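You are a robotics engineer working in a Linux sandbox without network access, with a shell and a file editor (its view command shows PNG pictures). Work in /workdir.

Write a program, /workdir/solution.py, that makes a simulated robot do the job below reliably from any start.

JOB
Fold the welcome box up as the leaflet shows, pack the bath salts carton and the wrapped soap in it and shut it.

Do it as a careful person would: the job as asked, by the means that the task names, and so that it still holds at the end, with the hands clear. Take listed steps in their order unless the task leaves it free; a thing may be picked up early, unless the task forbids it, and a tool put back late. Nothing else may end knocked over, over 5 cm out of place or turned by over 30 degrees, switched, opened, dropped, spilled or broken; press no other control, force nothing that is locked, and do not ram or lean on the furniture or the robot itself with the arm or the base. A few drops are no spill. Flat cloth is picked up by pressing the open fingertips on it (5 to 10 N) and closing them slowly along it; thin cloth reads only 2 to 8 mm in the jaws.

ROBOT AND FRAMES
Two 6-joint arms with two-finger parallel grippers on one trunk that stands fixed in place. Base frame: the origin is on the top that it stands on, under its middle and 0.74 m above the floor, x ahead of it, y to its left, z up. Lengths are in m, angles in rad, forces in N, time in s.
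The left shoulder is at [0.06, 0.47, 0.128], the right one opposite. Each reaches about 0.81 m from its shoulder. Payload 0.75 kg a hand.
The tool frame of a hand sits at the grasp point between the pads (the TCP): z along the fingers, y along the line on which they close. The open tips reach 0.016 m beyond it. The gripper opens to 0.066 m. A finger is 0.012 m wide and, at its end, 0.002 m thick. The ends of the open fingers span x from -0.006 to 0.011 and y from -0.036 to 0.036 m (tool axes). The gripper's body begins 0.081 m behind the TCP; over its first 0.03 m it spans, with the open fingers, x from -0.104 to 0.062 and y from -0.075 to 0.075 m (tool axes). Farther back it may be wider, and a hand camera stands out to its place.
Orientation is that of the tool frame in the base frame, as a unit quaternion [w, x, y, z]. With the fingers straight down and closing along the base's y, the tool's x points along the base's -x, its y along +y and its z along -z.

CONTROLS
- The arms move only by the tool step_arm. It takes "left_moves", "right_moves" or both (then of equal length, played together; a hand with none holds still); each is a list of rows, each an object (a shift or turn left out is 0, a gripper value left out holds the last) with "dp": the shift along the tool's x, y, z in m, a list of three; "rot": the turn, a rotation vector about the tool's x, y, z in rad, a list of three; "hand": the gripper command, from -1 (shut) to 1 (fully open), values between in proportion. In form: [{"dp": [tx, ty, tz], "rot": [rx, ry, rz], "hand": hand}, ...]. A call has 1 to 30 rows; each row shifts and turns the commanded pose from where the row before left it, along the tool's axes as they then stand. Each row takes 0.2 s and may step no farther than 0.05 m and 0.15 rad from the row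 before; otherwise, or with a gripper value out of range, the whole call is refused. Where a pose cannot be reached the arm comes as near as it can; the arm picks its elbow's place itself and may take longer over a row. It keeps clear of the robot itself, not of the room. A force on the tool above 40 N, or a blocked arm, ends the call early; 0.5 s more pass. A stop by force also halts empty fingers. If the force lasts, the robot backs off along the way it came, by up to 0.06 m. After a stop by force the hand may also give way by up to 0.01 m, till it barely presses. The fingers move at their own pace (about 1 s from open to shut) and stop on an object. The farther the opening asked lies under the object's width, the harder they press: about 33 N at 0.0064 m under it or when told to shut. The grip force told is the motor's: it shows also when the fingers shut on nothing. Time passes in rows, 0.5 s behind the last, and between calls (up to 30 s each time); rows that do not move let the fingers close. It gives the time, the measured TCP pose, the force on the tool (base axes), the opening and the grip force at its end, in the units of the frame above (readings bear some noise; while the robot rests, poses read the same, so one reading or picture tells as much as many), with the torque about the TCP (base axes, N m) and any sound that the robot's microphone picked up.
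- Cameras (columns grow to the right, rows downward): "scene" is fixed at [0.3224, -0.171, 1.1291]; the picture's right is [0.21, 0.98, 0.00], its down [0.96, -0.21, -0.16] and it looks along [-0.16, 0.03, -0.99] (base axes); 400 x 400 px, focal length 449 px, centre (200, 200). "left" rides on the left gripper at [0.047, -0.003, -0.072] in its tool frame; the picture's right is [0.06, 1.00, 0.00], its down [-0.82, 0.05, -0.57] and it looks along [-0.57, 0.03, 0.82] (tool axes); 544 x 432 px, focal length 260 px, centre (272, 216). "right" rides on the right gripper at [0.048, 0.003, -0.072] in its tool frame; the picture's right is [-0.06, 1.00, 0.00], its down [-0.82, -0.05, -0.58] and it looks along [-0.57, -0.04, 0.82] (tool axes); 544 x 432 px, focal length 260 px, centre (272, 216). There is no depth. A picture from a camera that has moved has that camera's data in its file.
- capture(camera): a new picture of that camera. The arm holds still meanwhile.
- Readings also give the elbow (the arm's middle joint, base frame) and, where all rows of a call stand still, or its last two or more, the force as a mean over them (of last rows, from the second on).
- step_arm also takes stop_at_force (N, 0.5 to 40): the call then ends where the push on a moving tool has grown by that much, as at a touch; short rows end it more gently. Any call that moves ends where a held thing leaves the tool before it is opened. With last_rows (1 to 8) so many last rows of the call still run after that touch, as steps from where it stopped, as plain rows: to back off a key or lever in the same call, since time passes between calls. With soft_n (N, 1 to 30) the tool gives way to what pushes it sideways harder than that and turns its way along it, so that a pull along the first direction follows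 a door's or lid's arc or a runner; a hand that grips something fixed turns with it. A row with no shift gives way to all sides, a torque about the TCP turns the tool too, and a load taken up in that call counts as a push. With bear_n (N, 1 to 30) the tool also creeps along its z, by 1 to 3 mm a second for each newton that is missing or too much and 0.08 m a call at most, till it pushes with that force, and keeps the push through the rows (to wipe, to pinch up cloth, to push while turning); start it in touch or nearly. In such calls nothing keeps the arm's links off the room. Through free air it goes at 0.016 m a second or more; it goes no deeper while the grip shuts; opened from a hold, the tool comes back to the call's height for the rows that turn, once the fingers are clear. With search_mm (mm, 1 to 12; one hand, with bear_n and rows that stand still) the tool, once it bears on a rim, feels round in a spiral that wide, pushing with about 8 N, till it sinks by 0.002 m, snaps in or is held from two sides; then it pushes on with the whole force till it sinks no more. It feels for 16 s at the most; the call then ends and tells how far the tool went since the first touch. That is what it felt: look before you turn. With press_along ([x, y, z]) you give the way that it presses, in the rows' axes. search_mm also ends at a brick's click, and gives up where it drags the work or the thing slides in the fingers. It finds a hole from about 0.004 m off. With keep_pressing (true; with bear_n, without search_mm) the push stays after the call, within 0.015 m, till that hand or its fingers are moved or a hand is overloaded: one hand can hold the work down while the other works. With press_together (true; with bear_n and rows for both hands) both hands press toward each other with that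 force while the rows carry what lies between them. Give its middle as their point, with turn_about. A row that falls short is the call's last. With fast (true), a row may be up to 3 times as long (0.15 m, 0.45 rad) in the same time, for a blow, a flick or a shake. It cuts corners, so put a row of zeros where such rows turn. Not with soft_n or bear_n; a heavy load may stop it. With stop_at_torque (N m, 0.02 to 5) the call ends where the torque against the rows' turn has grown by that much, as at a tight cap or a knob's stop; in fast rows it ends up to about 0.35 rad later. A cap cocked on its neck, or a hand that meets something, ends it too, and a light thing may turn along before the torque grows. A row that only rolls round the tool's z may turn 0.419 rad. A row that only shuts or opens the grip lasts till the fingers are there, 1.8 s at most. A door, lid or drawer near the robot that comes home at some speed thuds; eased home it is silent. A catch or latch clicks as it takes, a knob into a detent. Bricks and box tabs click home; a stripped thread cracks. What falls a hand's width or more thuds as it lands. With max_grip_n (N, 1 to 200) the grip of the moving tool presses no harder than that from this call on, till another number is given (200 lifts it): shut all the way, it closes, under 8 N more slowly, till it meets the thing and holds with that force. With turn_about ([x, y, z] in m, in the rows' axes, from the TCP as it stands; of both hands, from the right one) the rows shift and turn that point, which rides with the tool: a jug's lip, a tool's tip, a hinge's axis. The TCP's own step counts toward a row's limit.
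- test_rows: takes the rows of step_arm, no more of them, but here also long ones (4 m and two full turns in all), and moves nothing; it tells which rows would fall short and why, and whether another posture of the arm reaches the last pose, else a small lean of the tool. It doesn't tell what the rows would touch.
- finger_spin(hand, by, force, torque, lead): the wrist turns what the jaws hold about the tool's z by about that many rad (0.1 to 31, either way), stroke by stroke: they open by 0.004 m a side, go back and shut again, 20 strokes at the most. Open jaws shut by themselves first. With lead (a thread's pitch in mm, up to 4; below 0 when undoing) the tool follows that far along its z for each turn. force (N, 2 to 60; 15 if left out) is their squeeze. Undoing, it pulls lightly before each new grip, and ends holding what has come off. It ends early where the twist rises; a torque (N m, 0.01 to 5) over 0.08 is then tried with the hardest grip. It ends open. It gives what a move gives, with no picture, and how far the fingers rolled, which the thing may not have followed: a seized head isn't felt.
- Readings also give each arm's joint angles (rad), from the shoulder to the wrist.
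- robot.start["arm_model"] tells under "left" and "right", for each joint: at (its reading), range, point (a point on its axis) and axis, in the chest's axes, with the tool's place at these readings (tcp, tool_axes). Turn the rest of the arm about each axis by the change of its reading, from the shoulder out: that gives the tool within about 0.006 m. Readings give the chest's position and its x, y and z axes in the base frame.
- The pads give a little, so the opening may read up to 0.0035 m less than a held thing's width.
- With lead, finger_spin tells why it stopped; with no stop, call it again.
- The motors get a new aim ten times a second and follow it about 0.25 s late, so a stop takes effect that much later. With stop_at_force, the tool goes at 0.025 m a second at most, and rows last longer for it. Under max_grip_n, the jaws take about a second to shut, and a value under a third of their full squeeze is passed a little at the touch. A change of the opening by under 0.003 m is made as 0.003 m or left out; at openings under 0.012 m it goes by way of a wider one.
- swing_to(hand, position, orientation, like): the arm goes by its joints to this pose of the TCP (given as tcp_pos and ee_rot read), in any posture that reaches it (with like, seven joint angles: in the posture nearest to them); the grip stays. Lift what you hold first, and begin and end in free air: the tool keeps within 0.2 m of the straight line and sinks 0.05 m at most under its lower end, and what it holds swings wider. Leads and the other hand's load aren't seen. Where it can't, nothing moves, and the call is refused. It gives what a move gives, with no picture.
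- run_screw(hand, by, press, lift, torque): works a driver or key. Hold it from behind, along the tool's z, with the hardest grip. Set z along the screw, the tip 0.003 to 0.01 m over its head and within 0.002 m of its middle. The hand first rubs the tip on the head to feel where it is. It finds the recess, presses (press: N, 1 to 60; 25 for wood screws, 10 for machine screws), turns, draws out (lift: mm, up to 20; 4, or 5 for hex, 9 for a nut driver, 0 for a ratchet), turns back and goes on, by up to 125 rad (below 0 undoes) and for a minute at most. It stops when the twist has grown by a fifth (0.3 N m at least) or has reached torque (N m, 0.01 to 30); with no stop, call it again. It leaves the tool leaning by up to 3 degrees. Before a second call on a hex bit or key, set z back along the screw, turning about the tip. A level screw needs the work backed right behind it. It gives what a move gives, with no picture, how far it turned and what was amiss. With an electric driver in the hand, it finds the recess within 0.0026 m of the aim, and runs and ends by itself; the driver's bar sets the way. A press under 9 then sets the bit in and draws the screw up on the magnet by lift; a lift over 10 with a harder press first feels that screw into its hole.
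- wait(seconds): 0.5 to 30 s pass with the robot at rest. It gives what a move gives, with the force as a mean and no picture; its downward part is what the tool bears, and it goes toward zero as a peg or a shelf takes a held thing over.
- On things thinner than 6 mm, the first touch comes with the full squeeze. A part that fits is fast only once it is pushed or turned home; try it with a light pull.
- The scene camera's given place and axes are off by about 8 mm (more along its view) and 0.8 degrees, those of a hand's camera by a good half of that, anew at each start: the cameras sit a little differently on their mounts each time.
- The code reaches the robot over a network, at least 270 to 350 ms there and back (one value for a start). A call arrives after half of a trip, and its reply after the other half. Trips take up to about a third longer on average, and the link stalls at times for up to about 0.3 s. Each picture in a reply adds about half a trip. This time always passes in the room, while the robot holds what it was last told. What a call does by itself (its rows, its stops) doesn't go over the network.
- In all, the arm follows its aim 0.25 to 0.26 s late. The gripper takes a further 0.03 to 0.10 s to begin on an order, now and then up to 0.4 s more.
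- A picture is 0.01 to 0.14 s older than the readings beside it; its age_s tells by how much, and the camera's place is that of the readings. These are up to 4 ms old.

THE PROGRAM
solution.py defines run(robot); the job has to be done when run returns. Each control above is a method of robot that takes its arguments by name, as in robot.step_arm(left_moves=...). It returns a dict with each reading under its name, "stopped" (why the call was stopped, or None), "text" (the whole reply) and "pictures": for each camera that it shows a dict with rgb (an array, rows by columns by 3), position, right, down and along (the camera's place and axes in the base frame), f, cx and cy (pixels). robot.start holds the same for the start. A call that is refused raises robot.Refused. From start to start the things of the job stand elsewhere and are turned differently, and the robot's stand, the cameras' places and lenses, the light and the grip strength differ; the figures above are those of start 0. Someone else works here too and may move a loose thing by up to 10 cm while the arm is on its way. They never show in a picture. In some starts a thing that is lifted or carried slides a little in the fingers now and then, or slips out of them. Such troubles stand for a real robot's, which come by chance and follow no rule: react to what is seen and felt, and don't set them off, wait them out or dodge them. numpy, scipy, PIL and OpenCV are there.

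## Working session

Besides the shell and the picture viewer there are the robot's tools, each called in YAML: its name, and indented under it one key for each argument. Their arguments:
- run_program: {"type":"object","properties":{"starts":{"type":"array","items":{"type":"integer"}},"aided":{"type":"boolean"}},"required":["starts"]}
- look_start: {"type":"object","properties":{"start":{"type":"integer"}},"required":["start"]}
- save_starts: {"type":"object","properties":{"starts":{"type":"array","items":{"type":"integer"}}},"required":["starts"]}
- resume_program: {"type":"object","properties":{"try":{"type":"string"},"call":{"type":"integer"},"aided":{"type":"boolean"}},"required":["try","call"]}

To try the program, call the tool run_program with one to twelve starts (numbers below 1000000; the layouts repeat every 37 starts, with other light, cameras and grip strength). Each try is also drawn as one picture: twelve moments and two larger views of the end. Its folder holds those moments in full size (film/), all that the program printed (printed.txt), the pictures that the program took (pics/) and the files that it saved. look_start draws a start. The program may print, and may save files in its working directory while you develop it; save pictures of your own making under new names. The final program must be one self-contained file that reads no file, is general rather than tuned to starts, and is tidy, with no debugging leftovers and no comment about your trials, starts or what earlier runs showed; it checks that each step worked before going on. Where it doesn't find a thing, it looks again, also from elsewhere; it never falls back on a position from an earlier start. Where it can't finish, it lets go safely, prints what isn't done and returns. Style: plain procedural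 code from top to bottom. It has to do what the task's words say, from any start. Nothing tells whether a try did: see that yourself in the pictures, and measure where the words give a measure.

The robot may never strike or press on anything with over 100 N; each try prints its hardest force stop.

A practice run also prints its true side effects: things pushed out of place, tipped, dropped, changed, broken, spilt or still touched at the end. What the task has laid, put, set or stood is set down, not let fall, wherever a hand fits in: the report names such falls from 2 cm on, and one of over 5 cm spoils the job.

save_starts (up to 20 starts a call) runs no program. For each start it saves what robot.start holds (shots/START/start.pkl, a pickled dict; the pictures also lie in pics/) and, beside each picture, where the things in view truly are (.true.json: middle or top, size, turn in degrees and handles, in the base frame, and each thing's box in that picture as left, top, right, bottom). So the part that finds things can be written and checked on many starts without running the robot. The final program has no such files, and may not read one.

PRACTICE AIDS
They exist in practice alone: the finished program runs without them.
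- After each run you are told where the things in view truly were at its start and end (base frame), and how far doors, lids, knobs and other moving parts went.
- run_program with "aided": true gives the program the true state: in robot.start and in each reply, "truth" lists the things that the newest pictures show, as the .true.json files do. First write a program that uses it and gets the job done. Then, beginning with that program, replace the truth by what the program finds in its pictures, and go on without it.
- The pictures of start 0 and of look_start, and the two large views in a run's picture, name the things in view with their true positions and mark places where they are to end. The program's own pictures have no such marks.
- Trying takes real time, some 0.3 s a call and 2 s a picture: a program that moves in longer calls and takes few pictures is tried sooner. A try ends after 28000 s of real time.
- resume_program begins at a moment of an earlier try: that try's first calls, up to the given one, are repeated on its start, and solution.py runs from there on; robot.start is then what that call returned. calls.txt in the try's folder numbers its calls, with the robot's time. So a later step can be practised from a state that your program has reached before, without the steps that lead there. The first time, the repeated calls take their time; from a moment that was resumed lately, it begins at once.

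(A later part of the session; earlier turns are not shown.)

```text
truly, parts that move: welcome box left lid wing turns from 90 (shut) to 0 (open) degrees: 0 at the start, -2.6 to 172 on the way, 98.5 at the end; welcome box left back ear turns from 90 (shut) to 0 (open) degrees: 0 at the start, -0.5 to 146.3 on the way, 89.5 at the end; welcome box left inner wall turns from 90 (shut) to 0 (open) degrees: 0 at the start, -0.1 to 105.9 on the way, 90.9 at the end; welcome box left wall top turns from 90 (shut) to 0 (open) degrees: 0 at the start, -0.1 to 103.4 on the way, 89 at the end; welcome box left outer wall turns from 90 (shut) to 0 (open) degrees: -0 at the start, -1 to 90.4 on the way, 89.6 at the end; welcome box lid turns from 90 (shut) to 0 (open) degrees: -0 at the start, -25.2 to 91.2 on the way, 91.1 at the end; welcome box back wall turns from 90 (shut) to 0 (open) degrees: -0 at the start, -0.1 to 141.2 on the way, 91 at the end; welcome box tuck flap turns from 90 (shut) to 0 (open) degrees: -0 at the start, -5.2 to 121.8 on the way, 88.4 at the end
The box is folded, packed and shut.

start 340: the program ran to its end; ended at 1225 s after 781 calls; force stops 0; side effects: none; picture: runs/098_start340/film.png
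truly, at the start (base frame, m): welcome box middle [0.226, 0.061, 0.001], turned 110.0 degrees; bath salts carton middle [0.197, -0.249, 0.009], turned -145.0 degrees; welcome box inside top [0.222, 0.06, 0.002], turned 110.0 degrees; wrapped soap middle [0.044, -0.158, 0.009], turned -22.0 degrees; welcome box front wall middle [0.305, 0.09, 0.001], turned to 0.0 degrees (shut 90.0, open 0.0); welcome box left front ear middle [0.341, -0.012, 0.001], turned to -0.0 degrees (shut 90.0, open 0.0); welcome box right front ear middle [0.267, 0.191, 0.001], turned to -0.0 degrees (shut 90.0, open 0.0); welcome box left outer wall middle [0.265, -0.047, 0.001], turned to -0.0 degrees (shut 90.0, open 0.0); welcome box right outer wall middle [0.187, 0.168, 0.001], turned to -0.0 degrees (shut 90.0, open 0.0); welcome box left wall top middle [0.276, -0.076, 0.001], turned to 0.0 degrees (shut 90.0, open 0.0); welcome box right wall top middle [0.176, 0.197, 0.001], turned to 0.0 degrees (shut 90.0, open 0.0); welcome box back wall middle [0.146, 0.032, 0.001], turned to -0.0 degrees (shut 90.0, open 0.0); welcome box left inner wall middle [0.286, -0.104, 0.001], turned to 0.0 degrees (shut 90.0, open 0.0); welcome box right inner wall middle [0.166, 0.226, 0.001], turned to 0.0 degrees (shut 90.0, open 0.0); welcome box left back ear middle [0.185, -0.069, 0.001], turned to 0.0 degrees (shut 90.0, open 0.0); welcome box right back ear middle [0.111, 0.134, 0.001], turned to 0.0 degrees (shut 90.0, open 0.0)
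truly, at the end (base frame, m): welcome box left wall top middle [0.27, -0.094, 0.058], turned to 87.8 degrees (shut 90.0, open 0.0); welcome box right wall top middle [0.278, 0.073, 0.058], turned to 88.5 degrees (shut 90.0, open 0.0); welcome box left outer wall middle [0.27, -0.096, 0.03], turned to 89.5 degrees (shut 90.0, open 0.0); welcome box left lid wing middle [0.271, -0.085, 0.035], turned to 98.0 degrees (shut 90.0, open 0.0); welcome box left inner wall middle [0.27, -0.091, 0.03], turned to 91.7 degrees (shut 90.0, open 0.0); welcome box right outer wall middle [0.278, 0.075, 0.03], turned to 89.6 degrees (shut 90.0, open 0.0); welcome box right lid wing middle [0.278, 0.064, 0.035], turned to 99.0 degrees (shut 90.0, open 0.0); welcome box right inner wall middle [0.278, 0.071, 0.03], turned to 91.4 degrees (shut 90.0, open 0.0); welcome box lid middle [0.274, -0.011, 0.056], turned to 91.0 degrees (shut 90.0, open 0.0); welcome box back wall middle [0.218, -0.008, 0.03], turned to 91.1 degrees (shut 90.0, open 0.0); welcome box front wall middle [0.33, -0.013, 0.029], turned to 89.3 degrees (shut 90.0, open 0.0)
truly, parts that move: welcome box front wall turns from 90 (shut) to 0 (open) degrees: 0 at the start, -36.6 to 152.1 on the way, 89.3 at the end; welcome box left front ear turns from 90 (shut) to 0 (open) degrees: -0 at the start, -26.6 to 147.2 on the way, 89.5 at the end; welcome box right front ear turns from 90 (shut) to 0 (open) degrees: -0 at the start, -26.6 to 147 on the way, 89.5 at the end; welcome box left outer wall turns from 90 (shut) to 0 (open) degrees: -0 at the start, -0.4 to 90.5 on the way, 89.5 at the end; welcome box right outer wall turns from 90 (shut) to 0 (open) degrees: -0 at the start, -3 to 90.4 on the way, 89.6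 at the end; welcome box left wall top turns from 90 (shut) to 0 (open) degrees: 0 at the start, -0.1 to 100.8 on the way, 87.8 at the end; welcome box right wall top turns from 90 (shut) to 0 (open) degrees: 0 at the start, 0 to 100.7 on the way, 88.5 at the end; welcome box back wall turns from 90 (shut) to 0 (open) degrees: -0 at the start, -0.3 to 142.3 on the way, 91.1 at the end
The box is folded, packed and shut.

start 342: the program ran to its end; ended at 323 s after 205 calls; force stops 0; side effects: none; picture: runs/098_start342/film.png
truly, at the start (base frame, m): welcome box middle [0.236, 0.016, 0.001], turned 90.0 degrees; bath salts carton middle [0.262, -0.17, 0.011], turned -15.0 degrees; welcome box inside top [0.232, 0.016, 0.002], turned 90.0 degrees; wrapped soap middle [0.053, -0.134, 0.01], turned 11.0 degrees; welcome box front wall middle [0.32, 0.016, 0.001], turned to 0.0 degrees (shut 90.0, open 0.0); welcome box right front ear middle [0.319, 0.124, 0.001], turned to -0.0 degrees (shut 90.0, open 0.0); welcome box left front ear middle [0.319, -0.092, 0.001], turned to -0.0 degrees (shut 90.0, open 0.0); welcome box right outer wall middle [0.236, 0.13, 0.001], turned to -0.0 degrees (shut 90.0, open 0.0); welcome box left outer wall middle [0.236, -0.099, 0.001], turned to -0.0 degrees (shut 90.0, open 0.0); welcome box right wall top middle [0.236, 0.161, 0.001], turned to -0.0 degrees (shut 90.0, open 0.0); welcome box left inner wall middle [0.236, -0.16, 0.001], turned to -0.0 degrees (shut 90.0, open 0.0); welcome box left wall top middle [0.236, -0.129, 0.001], turned to -0.0 degrees (shut 90.0, open 0.0); welcome box right inner wall middle [0.236, 0.191, 0.001], turned to -0.0 degrees (shut 90.0, open 0.0); welcome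 box back wall middle [0.151, 0.016, 0.001], turned to -0.0 degrees (shut 90.0, open 0.0); welcome box right back ear middle [0.153, 0.124, 0.001], turned to 0.0 degrees (shut 90.0, open 0.0); welcome box left back ear middle [0.153, -0.092, 0.001], turned to 0.0 degrees (shut 90.0, open 0.0)
truly, at the end (base frame, m): welcome box middle [0.236, 0.014, 0.001], turned 90.0 degrees; bath salts carton middle [0.262, -0.321, 0.009], turned -15.0 degrees; welcome box inside top [0.232, 0.014, 0.002], turned 90.0 degrees; wrapped soap middle [-0.007, -0.195, 0.009], turned 11.0 degrees; welcome box right inner wall middle [0.236, 0.19, 0.001], turned to -0.0 degrees (shut 90.0, open 0.0); welcome box right wall top middle [0.236, 0.16, 0.001], turned to -0.0 degrees (shut 90.0, open 0.0); welcome box left inner wall middle [0.235, -0.161, 0.001], turned to 0.1 degrees (shut 90.0, open 0.0); welcome box right outer wall middle [0.236, 0.129, 0.001], turned to 0.0 degrees (shut 90.0, open 0.0); welcome box left wall top middle [0.235, -0.131, 0.001], turned to -0.1 degrees (shut 90.0, open 0.0); welcome box right back ear middle [0.153, 0.122, 0.001], turned to 0.0 degrees (shut 90.0, open 0.0); welcome box left outer wall middle [0.235, -0.1, 0.001], turned to 0.0 degrees (shut 90.0, open 0.0); welcome box right front ear middle [0.319, 0.122, 0.001], turned to 0.0 degrees (shut 90.0, open 0.0); welcome box left back ear middle [0.152, -0.094, 0.001], turned to 0.0 degrees (shut 90.0, open 0.0); welcome box left front ear middle [0.318, -0.094, 0.001], turned to 0.0 degrees (shut 90.0, open 0.0); welcome box right lid wing middle [0.066, 0.113, 0.001], turned to 0.0 degrees (shut 90.0, open 0.0); welcome box left lid wing middle [0.066, -0.084, 0.001], turned to -0.0 degrees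 (shut 90.0, open 0.0)
truly, parts that move: welcome box front wall turns from 90 (shut) to 0 (open) degrees: 0 at the start, 0 to 0 on the way, 0 at the end; welcome box right front ear turns from 90 (shut) to 0 (open) degrees: -0 at the start, -0 to -0 on the way, 0 at the end; welcome box left front ear turns from 90 (shut) to 0 (open) degrees: -0 at the start, -0 to -0 on the way, 0 at the end; welcome box right outer wall turns from 90 (shut) to 0 (open) degrees: -0 at the start, -0 to -0 on the way, 0 at the end; welcome box left outer wall turns from 90 (shut) to 0 (open) degrees: -0 at the start, -0 to -0 on the way, 0 at the end; welcome box right wall top turns from 90 (shut) to 0 (open) degrees: -0 at the start, -0 to -0 on the way, -0 at the end; welcome box left inner wall turns from 90 (shut) to 0 (open) degrees: -0 at the start, -0 to 0.1 on the way, 0.1 at the end; welcome box left wall top turns from 90 (shut) to 0 (open) degrees: -0 at the start, -0.1 to -0 on the way, -0.1 at the end
front wall up: no room to draw the bath salts carton out
front wall up: no room to draw the bath salts carton out
front wall up: no room to draw the bath salts carton out
front wall up: no room to draw the bath salts carton out
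front wall up: no room to draw the bath salts carton out
front wall up: no room to draw the bath salts carton out
front wall up: no room to draw the bath salts carton out
front wall up: no room to draw the bath salts carton out
front wall up: no room to draw the bath salts carton out
front wall up: no room to draw the bath salts carton out
front wall up: no room to draw the bath salts carton out
front wall up: no room to draw the bath salts carton out
Giving up: the step 'front wall up' keeps failing.
Not done: folding the box up, packing the bath salts carton, packing the wrapped soap, shutting the box.

start 345: the program ran to its end; ended at 1293 s after 804 calls; force stops 0; side effects: none; picture: runs/098_start345/film.png
truly, at the start (base frame, m): welcome box middle [0.215, 0.034, 0.001], turned 98.0 degrees; bath salts carton middle [0.115, -0.314, 0.009], turned -32.0 degrees; welcome box inside top [0.212, 0.034, 0.002], turned 98.0 degrees; wrapped soap middle [0.015, -0.176, 0.009], turned -127.0 degrees; welcome box left inner wall middle [0.24, -0.14, 0.001], turned to 0.0 degrees (shut 90.0, open 0.0); welcome box left wall top middle [0.236, -0.11, 0.001], turned to 0.0 degrees (shut 90.0, open 0.0); welcome box left outer wall middle [0.231, -0.079, 0.001], turned to -0.0 degrees (shut 90.0, open 0.0); welcome box left front ear middle [0.313, -0.061, 0.001], turned to -0.0 degrees (shut 90.0, open 0.0); welcome box right inner wall middle [0.191, 0.208, 0.001], turned to 0.0 degrees (shut 90.0, open 0.0); welcome box left back ear middle [0.148, -0.084, 0.001], turned to 0.0 degrees (shut 90.0, open 0.0); welcome box right front ear middle [0.283, 0.153, 0.001], turned to -0.0 degrees (shut 90.0, open 0.0); welcome box right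 wall top middle [0.195, 0.178, 0.001], turned to 0.0 degrees (shut 90.0, open 0.0)
truly, at the end (base frame, m): welcome box middle [0.261, -0.01, 0.001], turned 92.0 degrees; welcome box left wall top middle [0.264, -0.094, 0.058], turned to 88.5 degrees (shut 90.0, open 0.0); welcome box right wall top middle [0.259, 0.073, 0.058], turned to 86.9 degrees (shut 90.0, open 0.0); welcome box left outer wall middle [0.264, -0.096, 0.03], turned to 89.5 degrees (shut 90.0, open 0.0); welcome box left lid wing middle [0.264, -0.085, 0.035], turned to 99.0 degrees (shut 90.0, open 0.0); welcome box left inner wall middle [0.264, -0.091, 0.03], turned to 91.1 degrees (shut 90.0, open 0.0); welcome box right outer wall middle [0.258, 0.076, 0.03], turned to 89.6 degrees (shut 90.0, open 0.0); welcome box right lid wing middle [0.26, 0.064, 0.035], turned to 97.7 degrees (shut 90.0, open 0.0); welcome box right inner wall middle [0.259, 0.071, 0.03], turned to 93.0 degrees (shut 90.0, open 0.0); welcome box lid middle [0.261, -0.01, 0.056], turned to 91.0 degrees (shut 90.0, open 0.0); welcome box back wall middle [0.206, -0.012, 0.03], turned to 91.1 degrees (shut 90.0, open 0.0); welcome box front wall middle [0.317, -0.009, 0.029], turned to 89.3 degrees (shut 90.0, open 0.0)
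truly, parts that move: welcome box left inner wall turns from 90 (shut) to 0 (open) degrees: 0 at the start, -0.1 to 105.3 on the way, 91.1 at the end; welcome box left wall top turns from 90 (shut) to 0 (open) degrees: 0 at the start, -0.1 to 101 on the way, 88.5 at the end; welcome box left outer wall turns from 90 (shut) to 0 (open) degrees: -0 at the start, -0.6 to 90.5 on the way, 89.5 at the end; welcome box left front ear turns from 90 (shut) to 0 (open) degrees: -0 at the start, -22.1 to 146.6 on the way, 89.5 at the end; welcome box right inner wall turns from 90 (shut) to 0 (open) degrees: 0 at the start, 0 to 107.9 on the way, 93 at the end; welcome box left back ear turns from 90 (shut) to 0 (open) degrees: 0 at the start, -1.4 to 150.9 on the way, 89.5 at the end; welcome box right front ear turns from 90 (shut) to 0 (open) degrees: -0 at the start, -22.1 to 146.4 on the way, 89.5 at the end; welcome box right wall top turns from 90 (shut) to 0 (open) degrees: 0 at the start, 0 to 101 on the way, 86.9 at the end
bath salts carton packed: the right arm falls short
The box is folded, packed and shut.

start 348: the program ran to its end; ended at 1265 s after 776 calls; force stops 0; side effects: none; picture: runs/098_start348/film.png
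truly, at the start (base frame, m): welcome box middle [0.226, 0.029, 0.001], turned 79.0 degrees; bath salts carton middle [0.13, -0.264, 0.009], turned 49.0 degrees; welcome box inside top [0.222, 0.03, 0.002], turned 79.0 degrees; wrapped soap middle [0.008, -0.21, 0.009], turned 26.0 degrees; welcome box front wall middle [0.309, 0.014, 0.001], turned to 0.0 degrees (shut 90.0, open 0.0); welcome box left front ear middle [0.287, -0.092, 0.001], turned to -0.0 degrees (shut 90.0, open 0.0); welcome box right front ear middle [0.328, 0.12, 0.001], turned to -0.0 degrees (shut 90.0, open 0.0); welcome box left outer wall middle [0.205, -0.083, 0.001], turned to -0.0 degrees (shut 90.0, open 0.0); welcome box right outer wall middle [0.247, 0.142, 0.001], turned to -0.0 degrees (shut 90.0, open 0.0); welcome box left wall top middle [0.199, -0.114, 0.001], turned to 0.0 degrees (shut 90.0, open 0.0); welcome box back wall middle [0.143, 0.045, 0.001], turned to -0.0 degrees (shut 90.0, open 0.0); welcome box right wall top middle [0.253, 0.172, 0.001], turned to 0.0 degrees (shut 90.0, open 0.0); welcome box left inner wall middle [0.193, -0.143, 0.001], turned to 0.0 degrees (shut 90.0, open 0.0); welcome box left back ear middle [0.124, -0.062, 0.001], turned to 0.0 degrees (shut 90.0, open 0.0); welcome box right back ear middle [0.165, 0.151, 0.001], turned to 0.0 degrees (shut 90.0, open 0.0); welcome box right inner wall middle [0.259, 0.202, 0.001], turned to 0.0 degrees (shut 90.0, open 0.0)
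truly, at the end (base frame, m): welcome box right wall top middle [0.259, 0.085, 0.058], turned to 88.8 degrees (shut 90.0, open 0.0); welcome box left wall top middle [0.26, -0.082, 0.058], turned to 87.5 degrees (shut 90.0, open 0.0); welcome box right outer wall middle [0.259, 0.087, 0.03], turned to 89.5 degrees (shut 90.0, open 0.0); welcome box right lid wing middle [0.26, 0.076, 0.035], turned to 97.9 degrees (shut 90.0, open 0.0); welcome box right inner wall middle [0.259, 0.083, 0.03], turned to 91.1 degrees (shut 90.0, open 0.0); welcome box left outer wall middle [0.26, -0.085, 0.03], turned to 89.5 degrees (shut 90.0, open 0.0); welcome box left lid wing middle [0.261, -0.073, 0.035], turned to 98.5 degrees (shut 90.0, open 0.0); welcome box left inner wall middle [0.26, -0.08, 0.03], turned to 91.9 degrees (shut 90.0, open 0.0); welcome box lid middle [0.26, 0.001, 0.056], turned to 91.0 degrees (shut 90.0, open 0.0); welcome box back wall middle [0.204, 0.001, 0.03], turned to 91.1 degrees (shut 90.0, open 0.0); welcome box front wall middle [0.316, 0.002, 0.029], turned to 89.3 degrees (shut 90.0, open 0.0)
truly, parts that move: welcome box front wall turns from 90 (shut) to 0 (open) degrees: 0 at the start, -31.2 to 151.4 on the way, 89.3 at the end; welcome box left front ear turns from 90 (shut) to 0 (open) degrees: -0 at the start, -24.3 to 145.6 on the way, 89.5 at the end; welcome box right front ear turns from 90 (shut) to 0 (open) degrees: -0 at the start, -24.3 to 146.6 on the way, 89.5 at the end; welcome box left outer wall turns from 90 (shut) to 0 (open) degrees: -0 at the start, -1.9 to 90.5 on the way, 89.5 at the end; welcome box right outer wall turns from 90 (shut) to 0 (open) degrees: -0 at the start, -1.2 to 90.4 on the way, 89.5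 at the end; welcome box left wall top turns from 90 (shut) to 0 (open) degrees: 0 at the start, 0 to 103.7 on the way, 87.5 at the end; welcome box back wall turns from 90 (shut) to 0 (open) degrees: -0 at the start, -0.1 to 142.2 on the way, 91.1 at the end; welcome box right wall top turns from 90 (shut) to 0 (open) degrees: 0 at the start, -0.1 to 100.9 on the way, 88.8 at the end
bath salts carton packed: the right arm falls short
The box is folded, packed and shut.

start 351: the program ran to its end; ended at 1352 s after 829 calls; force stops 0; side effects: none; picture: runs/098_start351/film.png
truly, at the start (base frame, m): welcome box middle [0.071, -0.152, 0.001], turned -96.0 degrees; bath salts carton middle [0.16, 0.084, 0.009], turned 109.0 degrees; welcome box inside top [0.075, -0.152, 0.002], turned -96.0 degrees; wrapped soap middle [0.387, 0.046, 0.009], turned 29.0 degrees; welcome box left lid wing middle [0.25, -0.07, 0.001], turned to 0.0 degrees (shut 90.0, open 0.0); welcome box tuck flap middle [0.318, -0.176, 0.001], turned to -0.0 degrees (shut 90.0, open 0.0); welcome box left back ear middle [0.164, -0.052, 0.001], turned to 0.0 degrees (shut 90.0, open 0.0); welcome box lid middle [0.238, -0.168, 0.001], turned to -0.0 degrees (shut 90.0, open 0.0); guest shampoo miniature middle [0.44, 0.25, 0.028], turned 171.0 degrees; welcome box back wall middle [0.155, -0.16, 0.001], turned to -0.0 degrees (shut 90.0, open 0.0); welcome box left inner wall middle [0.088, 0.023, 0.001], turned to 0.0 degrees (shut 90.0, open 0.0); leaflet middle [0.523, -0.247, 0.133], turned -89.0 degrees; welcome box left wall top middle [0.085, -0.007, 0.001], turned to 0.0 degrees (shut 90.0, open 0.0); welcome box left outer wall middle [0.082, -0.038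, 0.001], turned to -0.0 degrees (shut 90.0, open 0.0); welcome box right lid wing middle [0.23, -0.266, 0.001], turned to 0.0 degrees (shut 90.0, open 0.0); welcome box right back ear middle [0.143, -0.267, 0.001], turned to 0.0 degrees (shut 90.0, open 0.0)
truly, at the end (base frame, m): welcome box right wall top middle [0.184, -0.091, 0.058], turned to 88.7 degrees (shut 90.0, open 0.0); welcome box left wall top middle [0.196, 0.076, 0.058], turned to 88.2 degrees (shut 90.0, open 0.0); welcome box right outer wall middle [0.184, -0.094, 0.03], turned to 89.5 degrees (shut 90.0, open 0.0); welcome box right lid wing middle [0.184, -0.082, 0.035], turned to 97.3 degrees (shut 90.0, open 0.0); welcome box right inner wall middle [0.184, -0.088, 0.03], turned to 90.8 degrees (shut 90.0, open 0.0); welcome box left outer wall middle [0.196, 0.078, 0.03], turned to 89.6 degrees (shut 90.0, open 0.0); welcome box left lid wing middle [0.194, 0.067, 0.035], turned to 97.7 degrees (shut 90.0, open 0.0); welcome box left inner wall middle [0.196, 0.073, 0.03], turned to 91.8 degrees (shut 90.0, open 0.0); welcome box lid middle [0.19, -0.008, 0.056], turned to 90.9 degrees (shut 90.0, open 0.0); guest shampoo miniature middle [0.44, 0.25, 0.028], turned 171.0 degrees; leaflet middle [0.523, -0.247, 0.133], turned -89.0 degrees; welcome box back wall middle [0.245, -0.011, 0.03], turned to 91.2 degrees (shut 90.0, open 0.0); welcome box front wall middle [0.134, -0.004, 0.029], turned to 89.2 degrees (shut 90.0, open 0.0)
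truly, parts that move: welcome box left lid wing turns from 90 (shut) to 0 (open) degrees: 0 at the start, -5 to 169.6 on the way, 97.7 at the end; welcome box tuck flap turns from 90 (shut) to 0 (open) degrees: -0 at the start, -4.2 to 121.1 on the way, 88.6 at the end; welcome box left back ear turns from 90 (shut) to 0 (open) degrees: 0 at the start, 0 to 147.8 on the way, 89.5 at the end; welcome box lid turns from 90 (shut) to 0 (open) degrees: -0 at the start, -25.1 to 91 on the way, 90.9 at the end; welcome box back wall turns from 90 (shut) to 0 (open) degrees: -0 at the start, -0.1 to 140.6 on the way, 91.2 at the end; welcome box left inner wall turns from 90 (shut) to 0 (open) degrees: 0 at the start, -0.1 to 108 on the way, 91.8 at the end; welcome box left wall top turns from 90 (shut) to 0 (open) degrees: 0 at the start, -0.1 to 103.7 on the way, 88.2 at the end; welcome box left outer wall turns from 90 (shut) to 0 (open) degrees: -0 at the start, -1.1 to 90.4 on the way, 89.6 at the end
The box is folded, packed and shut.

start 368: the program ran to its end; ended at 1496 s after 964 calls; force stops 0; side effects: none; picture: runs/098_start368/film.png
truly, at the start (base frame, m): welcome box middle [0.093, -0.154, 0.001], turned -87.0 degrees; bath salts carton middle [0.433, 0.156, 0.009], turned -42.0 degrees; welcome box inside top [0.097, -0.154, 0.002], turned -87.0 degrees; wrapped soap middle [0.189, 0.133, 0.009], turned -84.0 degrees; leaflet middle [0.492, -0.232, 0.133], turned -89.0 degrees; welcome box left lid wing middle [0.257, -0.045, 0.001], turned to 0.0 degrees (shut 90.0, open 0.0); guest shampoo miniature middle [0.44, 0.25, 0.028], turned 171.0 degrees; welcome box right lid wing middle [0.269, -0.243, 0.001], turned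 to 0.0 degrees (shut 90.0, open 0.0); welcome box left back ear middle [0.169, -0.041, 0.001], turned to 0.0 degrees (shut 90.0, open 0.0); welcome box tuck flap middle [0.341, -0.139, 0.001], turned to -0.0 degrees (shut 90.0, open 0.0); welcome box lid middle [0.261, -0.144, 0.001], turned to -0.0 degrees (shut 90.0, open 0.0); welcome box right back ear middle [0.183, -0.257, 0.001], turned to 0.0 degrees (shut 90.0, open 0.0); welcome box left inner wall middle [0.083, 0.021, 0.001], turned to 0.0 degrees (shut 90.0, open 0.0); welcome box left wall top middle [0.084, -0.009, 0.001], turned to 0.0 degrees (shut 90.0, open 0.0); welcome box back wall middle [0.178, -0.149, 0.001], turned to -0.0 degrees (shut 90.0, open 0.0); welcome box left outer wall middle [0.086, -0.04, 0.001], turned to -0.0 degrees (shut 90.0, open 0.0)
truly, at the end (base frame, m): welcome box right wall top middle [0.184, -0.082, 0.058], turned to 88.7 degrees (shut 90.0, open 0.0); welcome box left wall top middle [0.185, 0.086, 0.058], turned to 89.3 degrees (shut 90.0, open 0.0); welcome box right outer wall middle [0.184, -0.084, 0.03], turned to 89.5 degrees (shut 90.0, open 0.0); welcome box left outer wall middle [0.185, 0.088, 0.03], turned to 89.5 degrees (shut 90.0, open 0.0); welcome box right lid wing middle [0.183, -0.073, 0.035], turned to 97.7 degrees (shut 90.0, open 0.0); welcome box left lid wing middle [0.184, 0.077, 0.035], turned to 97.9 degrees (shut 90.0, open 0.0); welcome box right inner wall middle [0.184, -0.079, 0.03], turned to 90.9 degrees (shut 90.0, open 0.0); welcome box left inner wall middle [0.185, 0.083, 0.03], turned to 90.6 degrees (shut 90.0, open 0.0); leaflet middle [0.492, -0.232, 0.133], turned -89.0 degrees; welcome box lid middle [0.184, 0.002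, 0.056], turned to 91.0 degrees (shut 90.0, open 0.0); guest shampoo miniature middle [0.44, 0.25, 0.028], turned 171.0 degrees; welcome box back wall middle [0.24, 0.002, 0.03], turned to 91.2 degrees (shut 90.0, open 0.0); welcome box front wall middle [0.128, 0.002, 0.029], turned to 89.3 degrees (shut 90.0, open 0.0)
truly, parts that move: welcome box left lid wing turns from 90 (shut) to 0 (open) degrees: 0 at the start, -5.7 to 170.3 on the way, 97.9 at the end; welcome box right lid wing turns from 90 (shut) to 0 (open) degrees: 0 at the start, 0 to 169.6 on the way, 97.7 at the end; welcome box left back ear turns from 90 (shut) to 0 (open) degrees: 0 at the start, 0 to 144.2 on the way, 89.5 at the end; welcome box tuck flap turns from 90 (shut) to 0 (open) degrees: -0 at the start, -4 to 120.4 on the way, 88.6 at the end; welcome box lid turns from 90 (shut) to 0 (open) degrees: -0 at the start, -27.7 to 91 on the way, 91 at the end; welcome box right back ear turns from 90 (shut) to 0 (open) degrees: 0 at the start, -0.4 to 153.9 on the way, 89.5 at the end; welcome box left inner wall turns from 90 (shut) to 0 (open) degrees: 0 at the start, 0 to 98.5 on the way, 90.6 at the end; welcome box left wall top turns from 90 (shut) to 0 (open) degrees: 0 at the start, 0 to 103.6 on the way, 89.3 at the end
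side wall+: no room for the right hand
The box is folded, packed and shut.
```

```bash
cd /workdir && md5sum solution.py old/solution_098.py && grep -c . v/db0.txt v/db1.txt; grep FAIL v/db0.txt v/db1.txt | head -30; wc -l src/*.py
```

```text
49c80bc281a71f5970b1bc013078553b  solution.py
49c80bc281a71f5970b1bc013078553b  old/solution_098.py
v/db0.txt:14
v/db1.txt:14
  136 src/kin.py
   19 src/main.py
   81 src/model.py
  391 src/motion.py
   94 src/setup.py
  998 src/steps.py
  109 src/track.py
  338 src/vision.py
 2166 total
```

```bash
cd /workdir && cat src/setup.py
```

```text
# ---------------------------------------------------------------- getting ready

BOTTLE = np.array([0.02, 0.02, 0.036])


def raise_arms(robot):
    link.update(robot=robot, reply=robot.start)
    for hand in HANDS:
        take_up_pose(hand)
        tool = shifted(read_pose(robot.start, hand), *SHOULDER[hand])
        arms[hand]["lens"] = inv(tool) @ camera_pose(robot.start["pictures"][hand])
    for hand in HANDS:
        swing(hand, raised(arms[hand]["aim"], 0.12))
        swing(hand, REST[hand])


def overview():
    rest_both()
    return take_views()


def look_round():
    """Views from the resting poses, and then with the arms turned to either side."""
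    for turn in (0, 0.5, -0.5):
        for hand in HANDS:
            travel(hand, raised(REST[hand], 0.15 * abs(turn)) + np.sign(SHOULDER[hand][1]) * turn * np.eye(6)[0])
        yield take_views()


def map_room():
    """Note how far each place on the table is from the robot's feet, and from the clutter."""
    places = TABLE[..., :2].reshape(-1, 2)
    groups = [things[things[:, 2] < 0.06] for things in (FIXTURES, world["clutter"])]
    rooms = [(cdist(places, low[:, :2]) - low[:, 3]).min(1) for low in groups]
    world["room"] = np.stack(rooms, 1).reshape(*TABLE.shape[:2], 2).astype(np.float32)


def note_clutter(views):
    """Find the leaflet (in the first three views) and the shampoo bottle, which are to stay where they are."""
    face = leaflet_points(np.linspace(-1, 1, 21), np.linspace(0, 1, 12))
    foot = leaflet_points((-1, 1), np.linspace(0, 2, 12)) * [1, 1, 0]
    world["clutter"] = balls(apply(find_leaflet(views[:3], world["facing"]), np.r_[face, foot]), 0.008)
    soap, _ = find_block(views, SOAP, ITEMS[SOAP], frame(p=(*MIDDLE, ITEMS[SOAP][2] / 2)), 0.45)
    bottle, fit = find_block(views, SOAP, BOTTLE, frame(p=(*MIDDLE, BOTTLE[2] / 2)), 0.45, barred=soap[:3, 3])
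    world["bottle"] = bottle[:3, 3] if fit > 0.25 else None
    if fit > 0.25:
        world["clutter"] = np.r_[world["clutter"], balls(apply(bottle, [(0, 0, -0.01), (0, 0, 0.025)]), 0.022)]
    map_room()


def note_item(views, name):
    """See whether an item is still where it was, else where it is now; tells whether it is in sight."""
    size, known, bottle = ITEMS[name], world["items"].get(name), world["bottle"] if name == SOAP else None
    near, reach = ((*MIDDLE, 0), 0.45) if known is None else (flat_pose(known), 0.14)
    seen, fit = find_block(views, name, size, shifted(on_table(*near), z=size[2] / 2), reach, barred=bottle)
    if fit > 0.28 and (known is None or fit > find_block(views, name, size, known, 0.003, 0)[1] + 0.1):
        world["items"][name] = seen
    return fit > 0.28


def survey(views):
    """Find the blank, calibrate both arms on it, and find what else is on the table."""
    world["box"], fit = find_blank(views, (*MIDDLE, 0), (0.3, 0.4, np.pi))
    if fit < 0.2:
        raise Trouble("the flat box is not in sight")
    world["facing"] = 0.0 if world["box"][0, 1] > 0 else np.pi
    note_clutter(views)
    near, views = flat_pose(world["box"]), []
    for hand in HANDS:
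        rest(other(hand))
        for q in viewpoints(hand, 8):
            travel(hand, q)
            views.append(take_view(hand))
    views = overview() + views
    calibrate(views, [fit_outline(view, find_blank([view], near, (0.08, 0.08, 0.2))[0]) for view in views])
    if (calibrate(views, [fit_outline(view, world["box"]) for view in views]) > 5).sum() > 3:
        raise Trouble("the views of the flat box do not agree")
    world["edge"] = find_table_edge(views, world["facing"])
    world["table"] = sorted([world["edge"], world["edge"] + 2 * np.cos(world["facing"])])
    note_clutter(views)
    for name in ITEMS:
        note_item(views[:3], name)


def get_ready():
    for views in look_round():
        try:
            return survey(views)
        except Trouble as trouble:
            print("looking round: %s" % trouble)
            set_calibration(np.zeros((7, 6)))
    raise Trouble("the flat box could not be made out")
```

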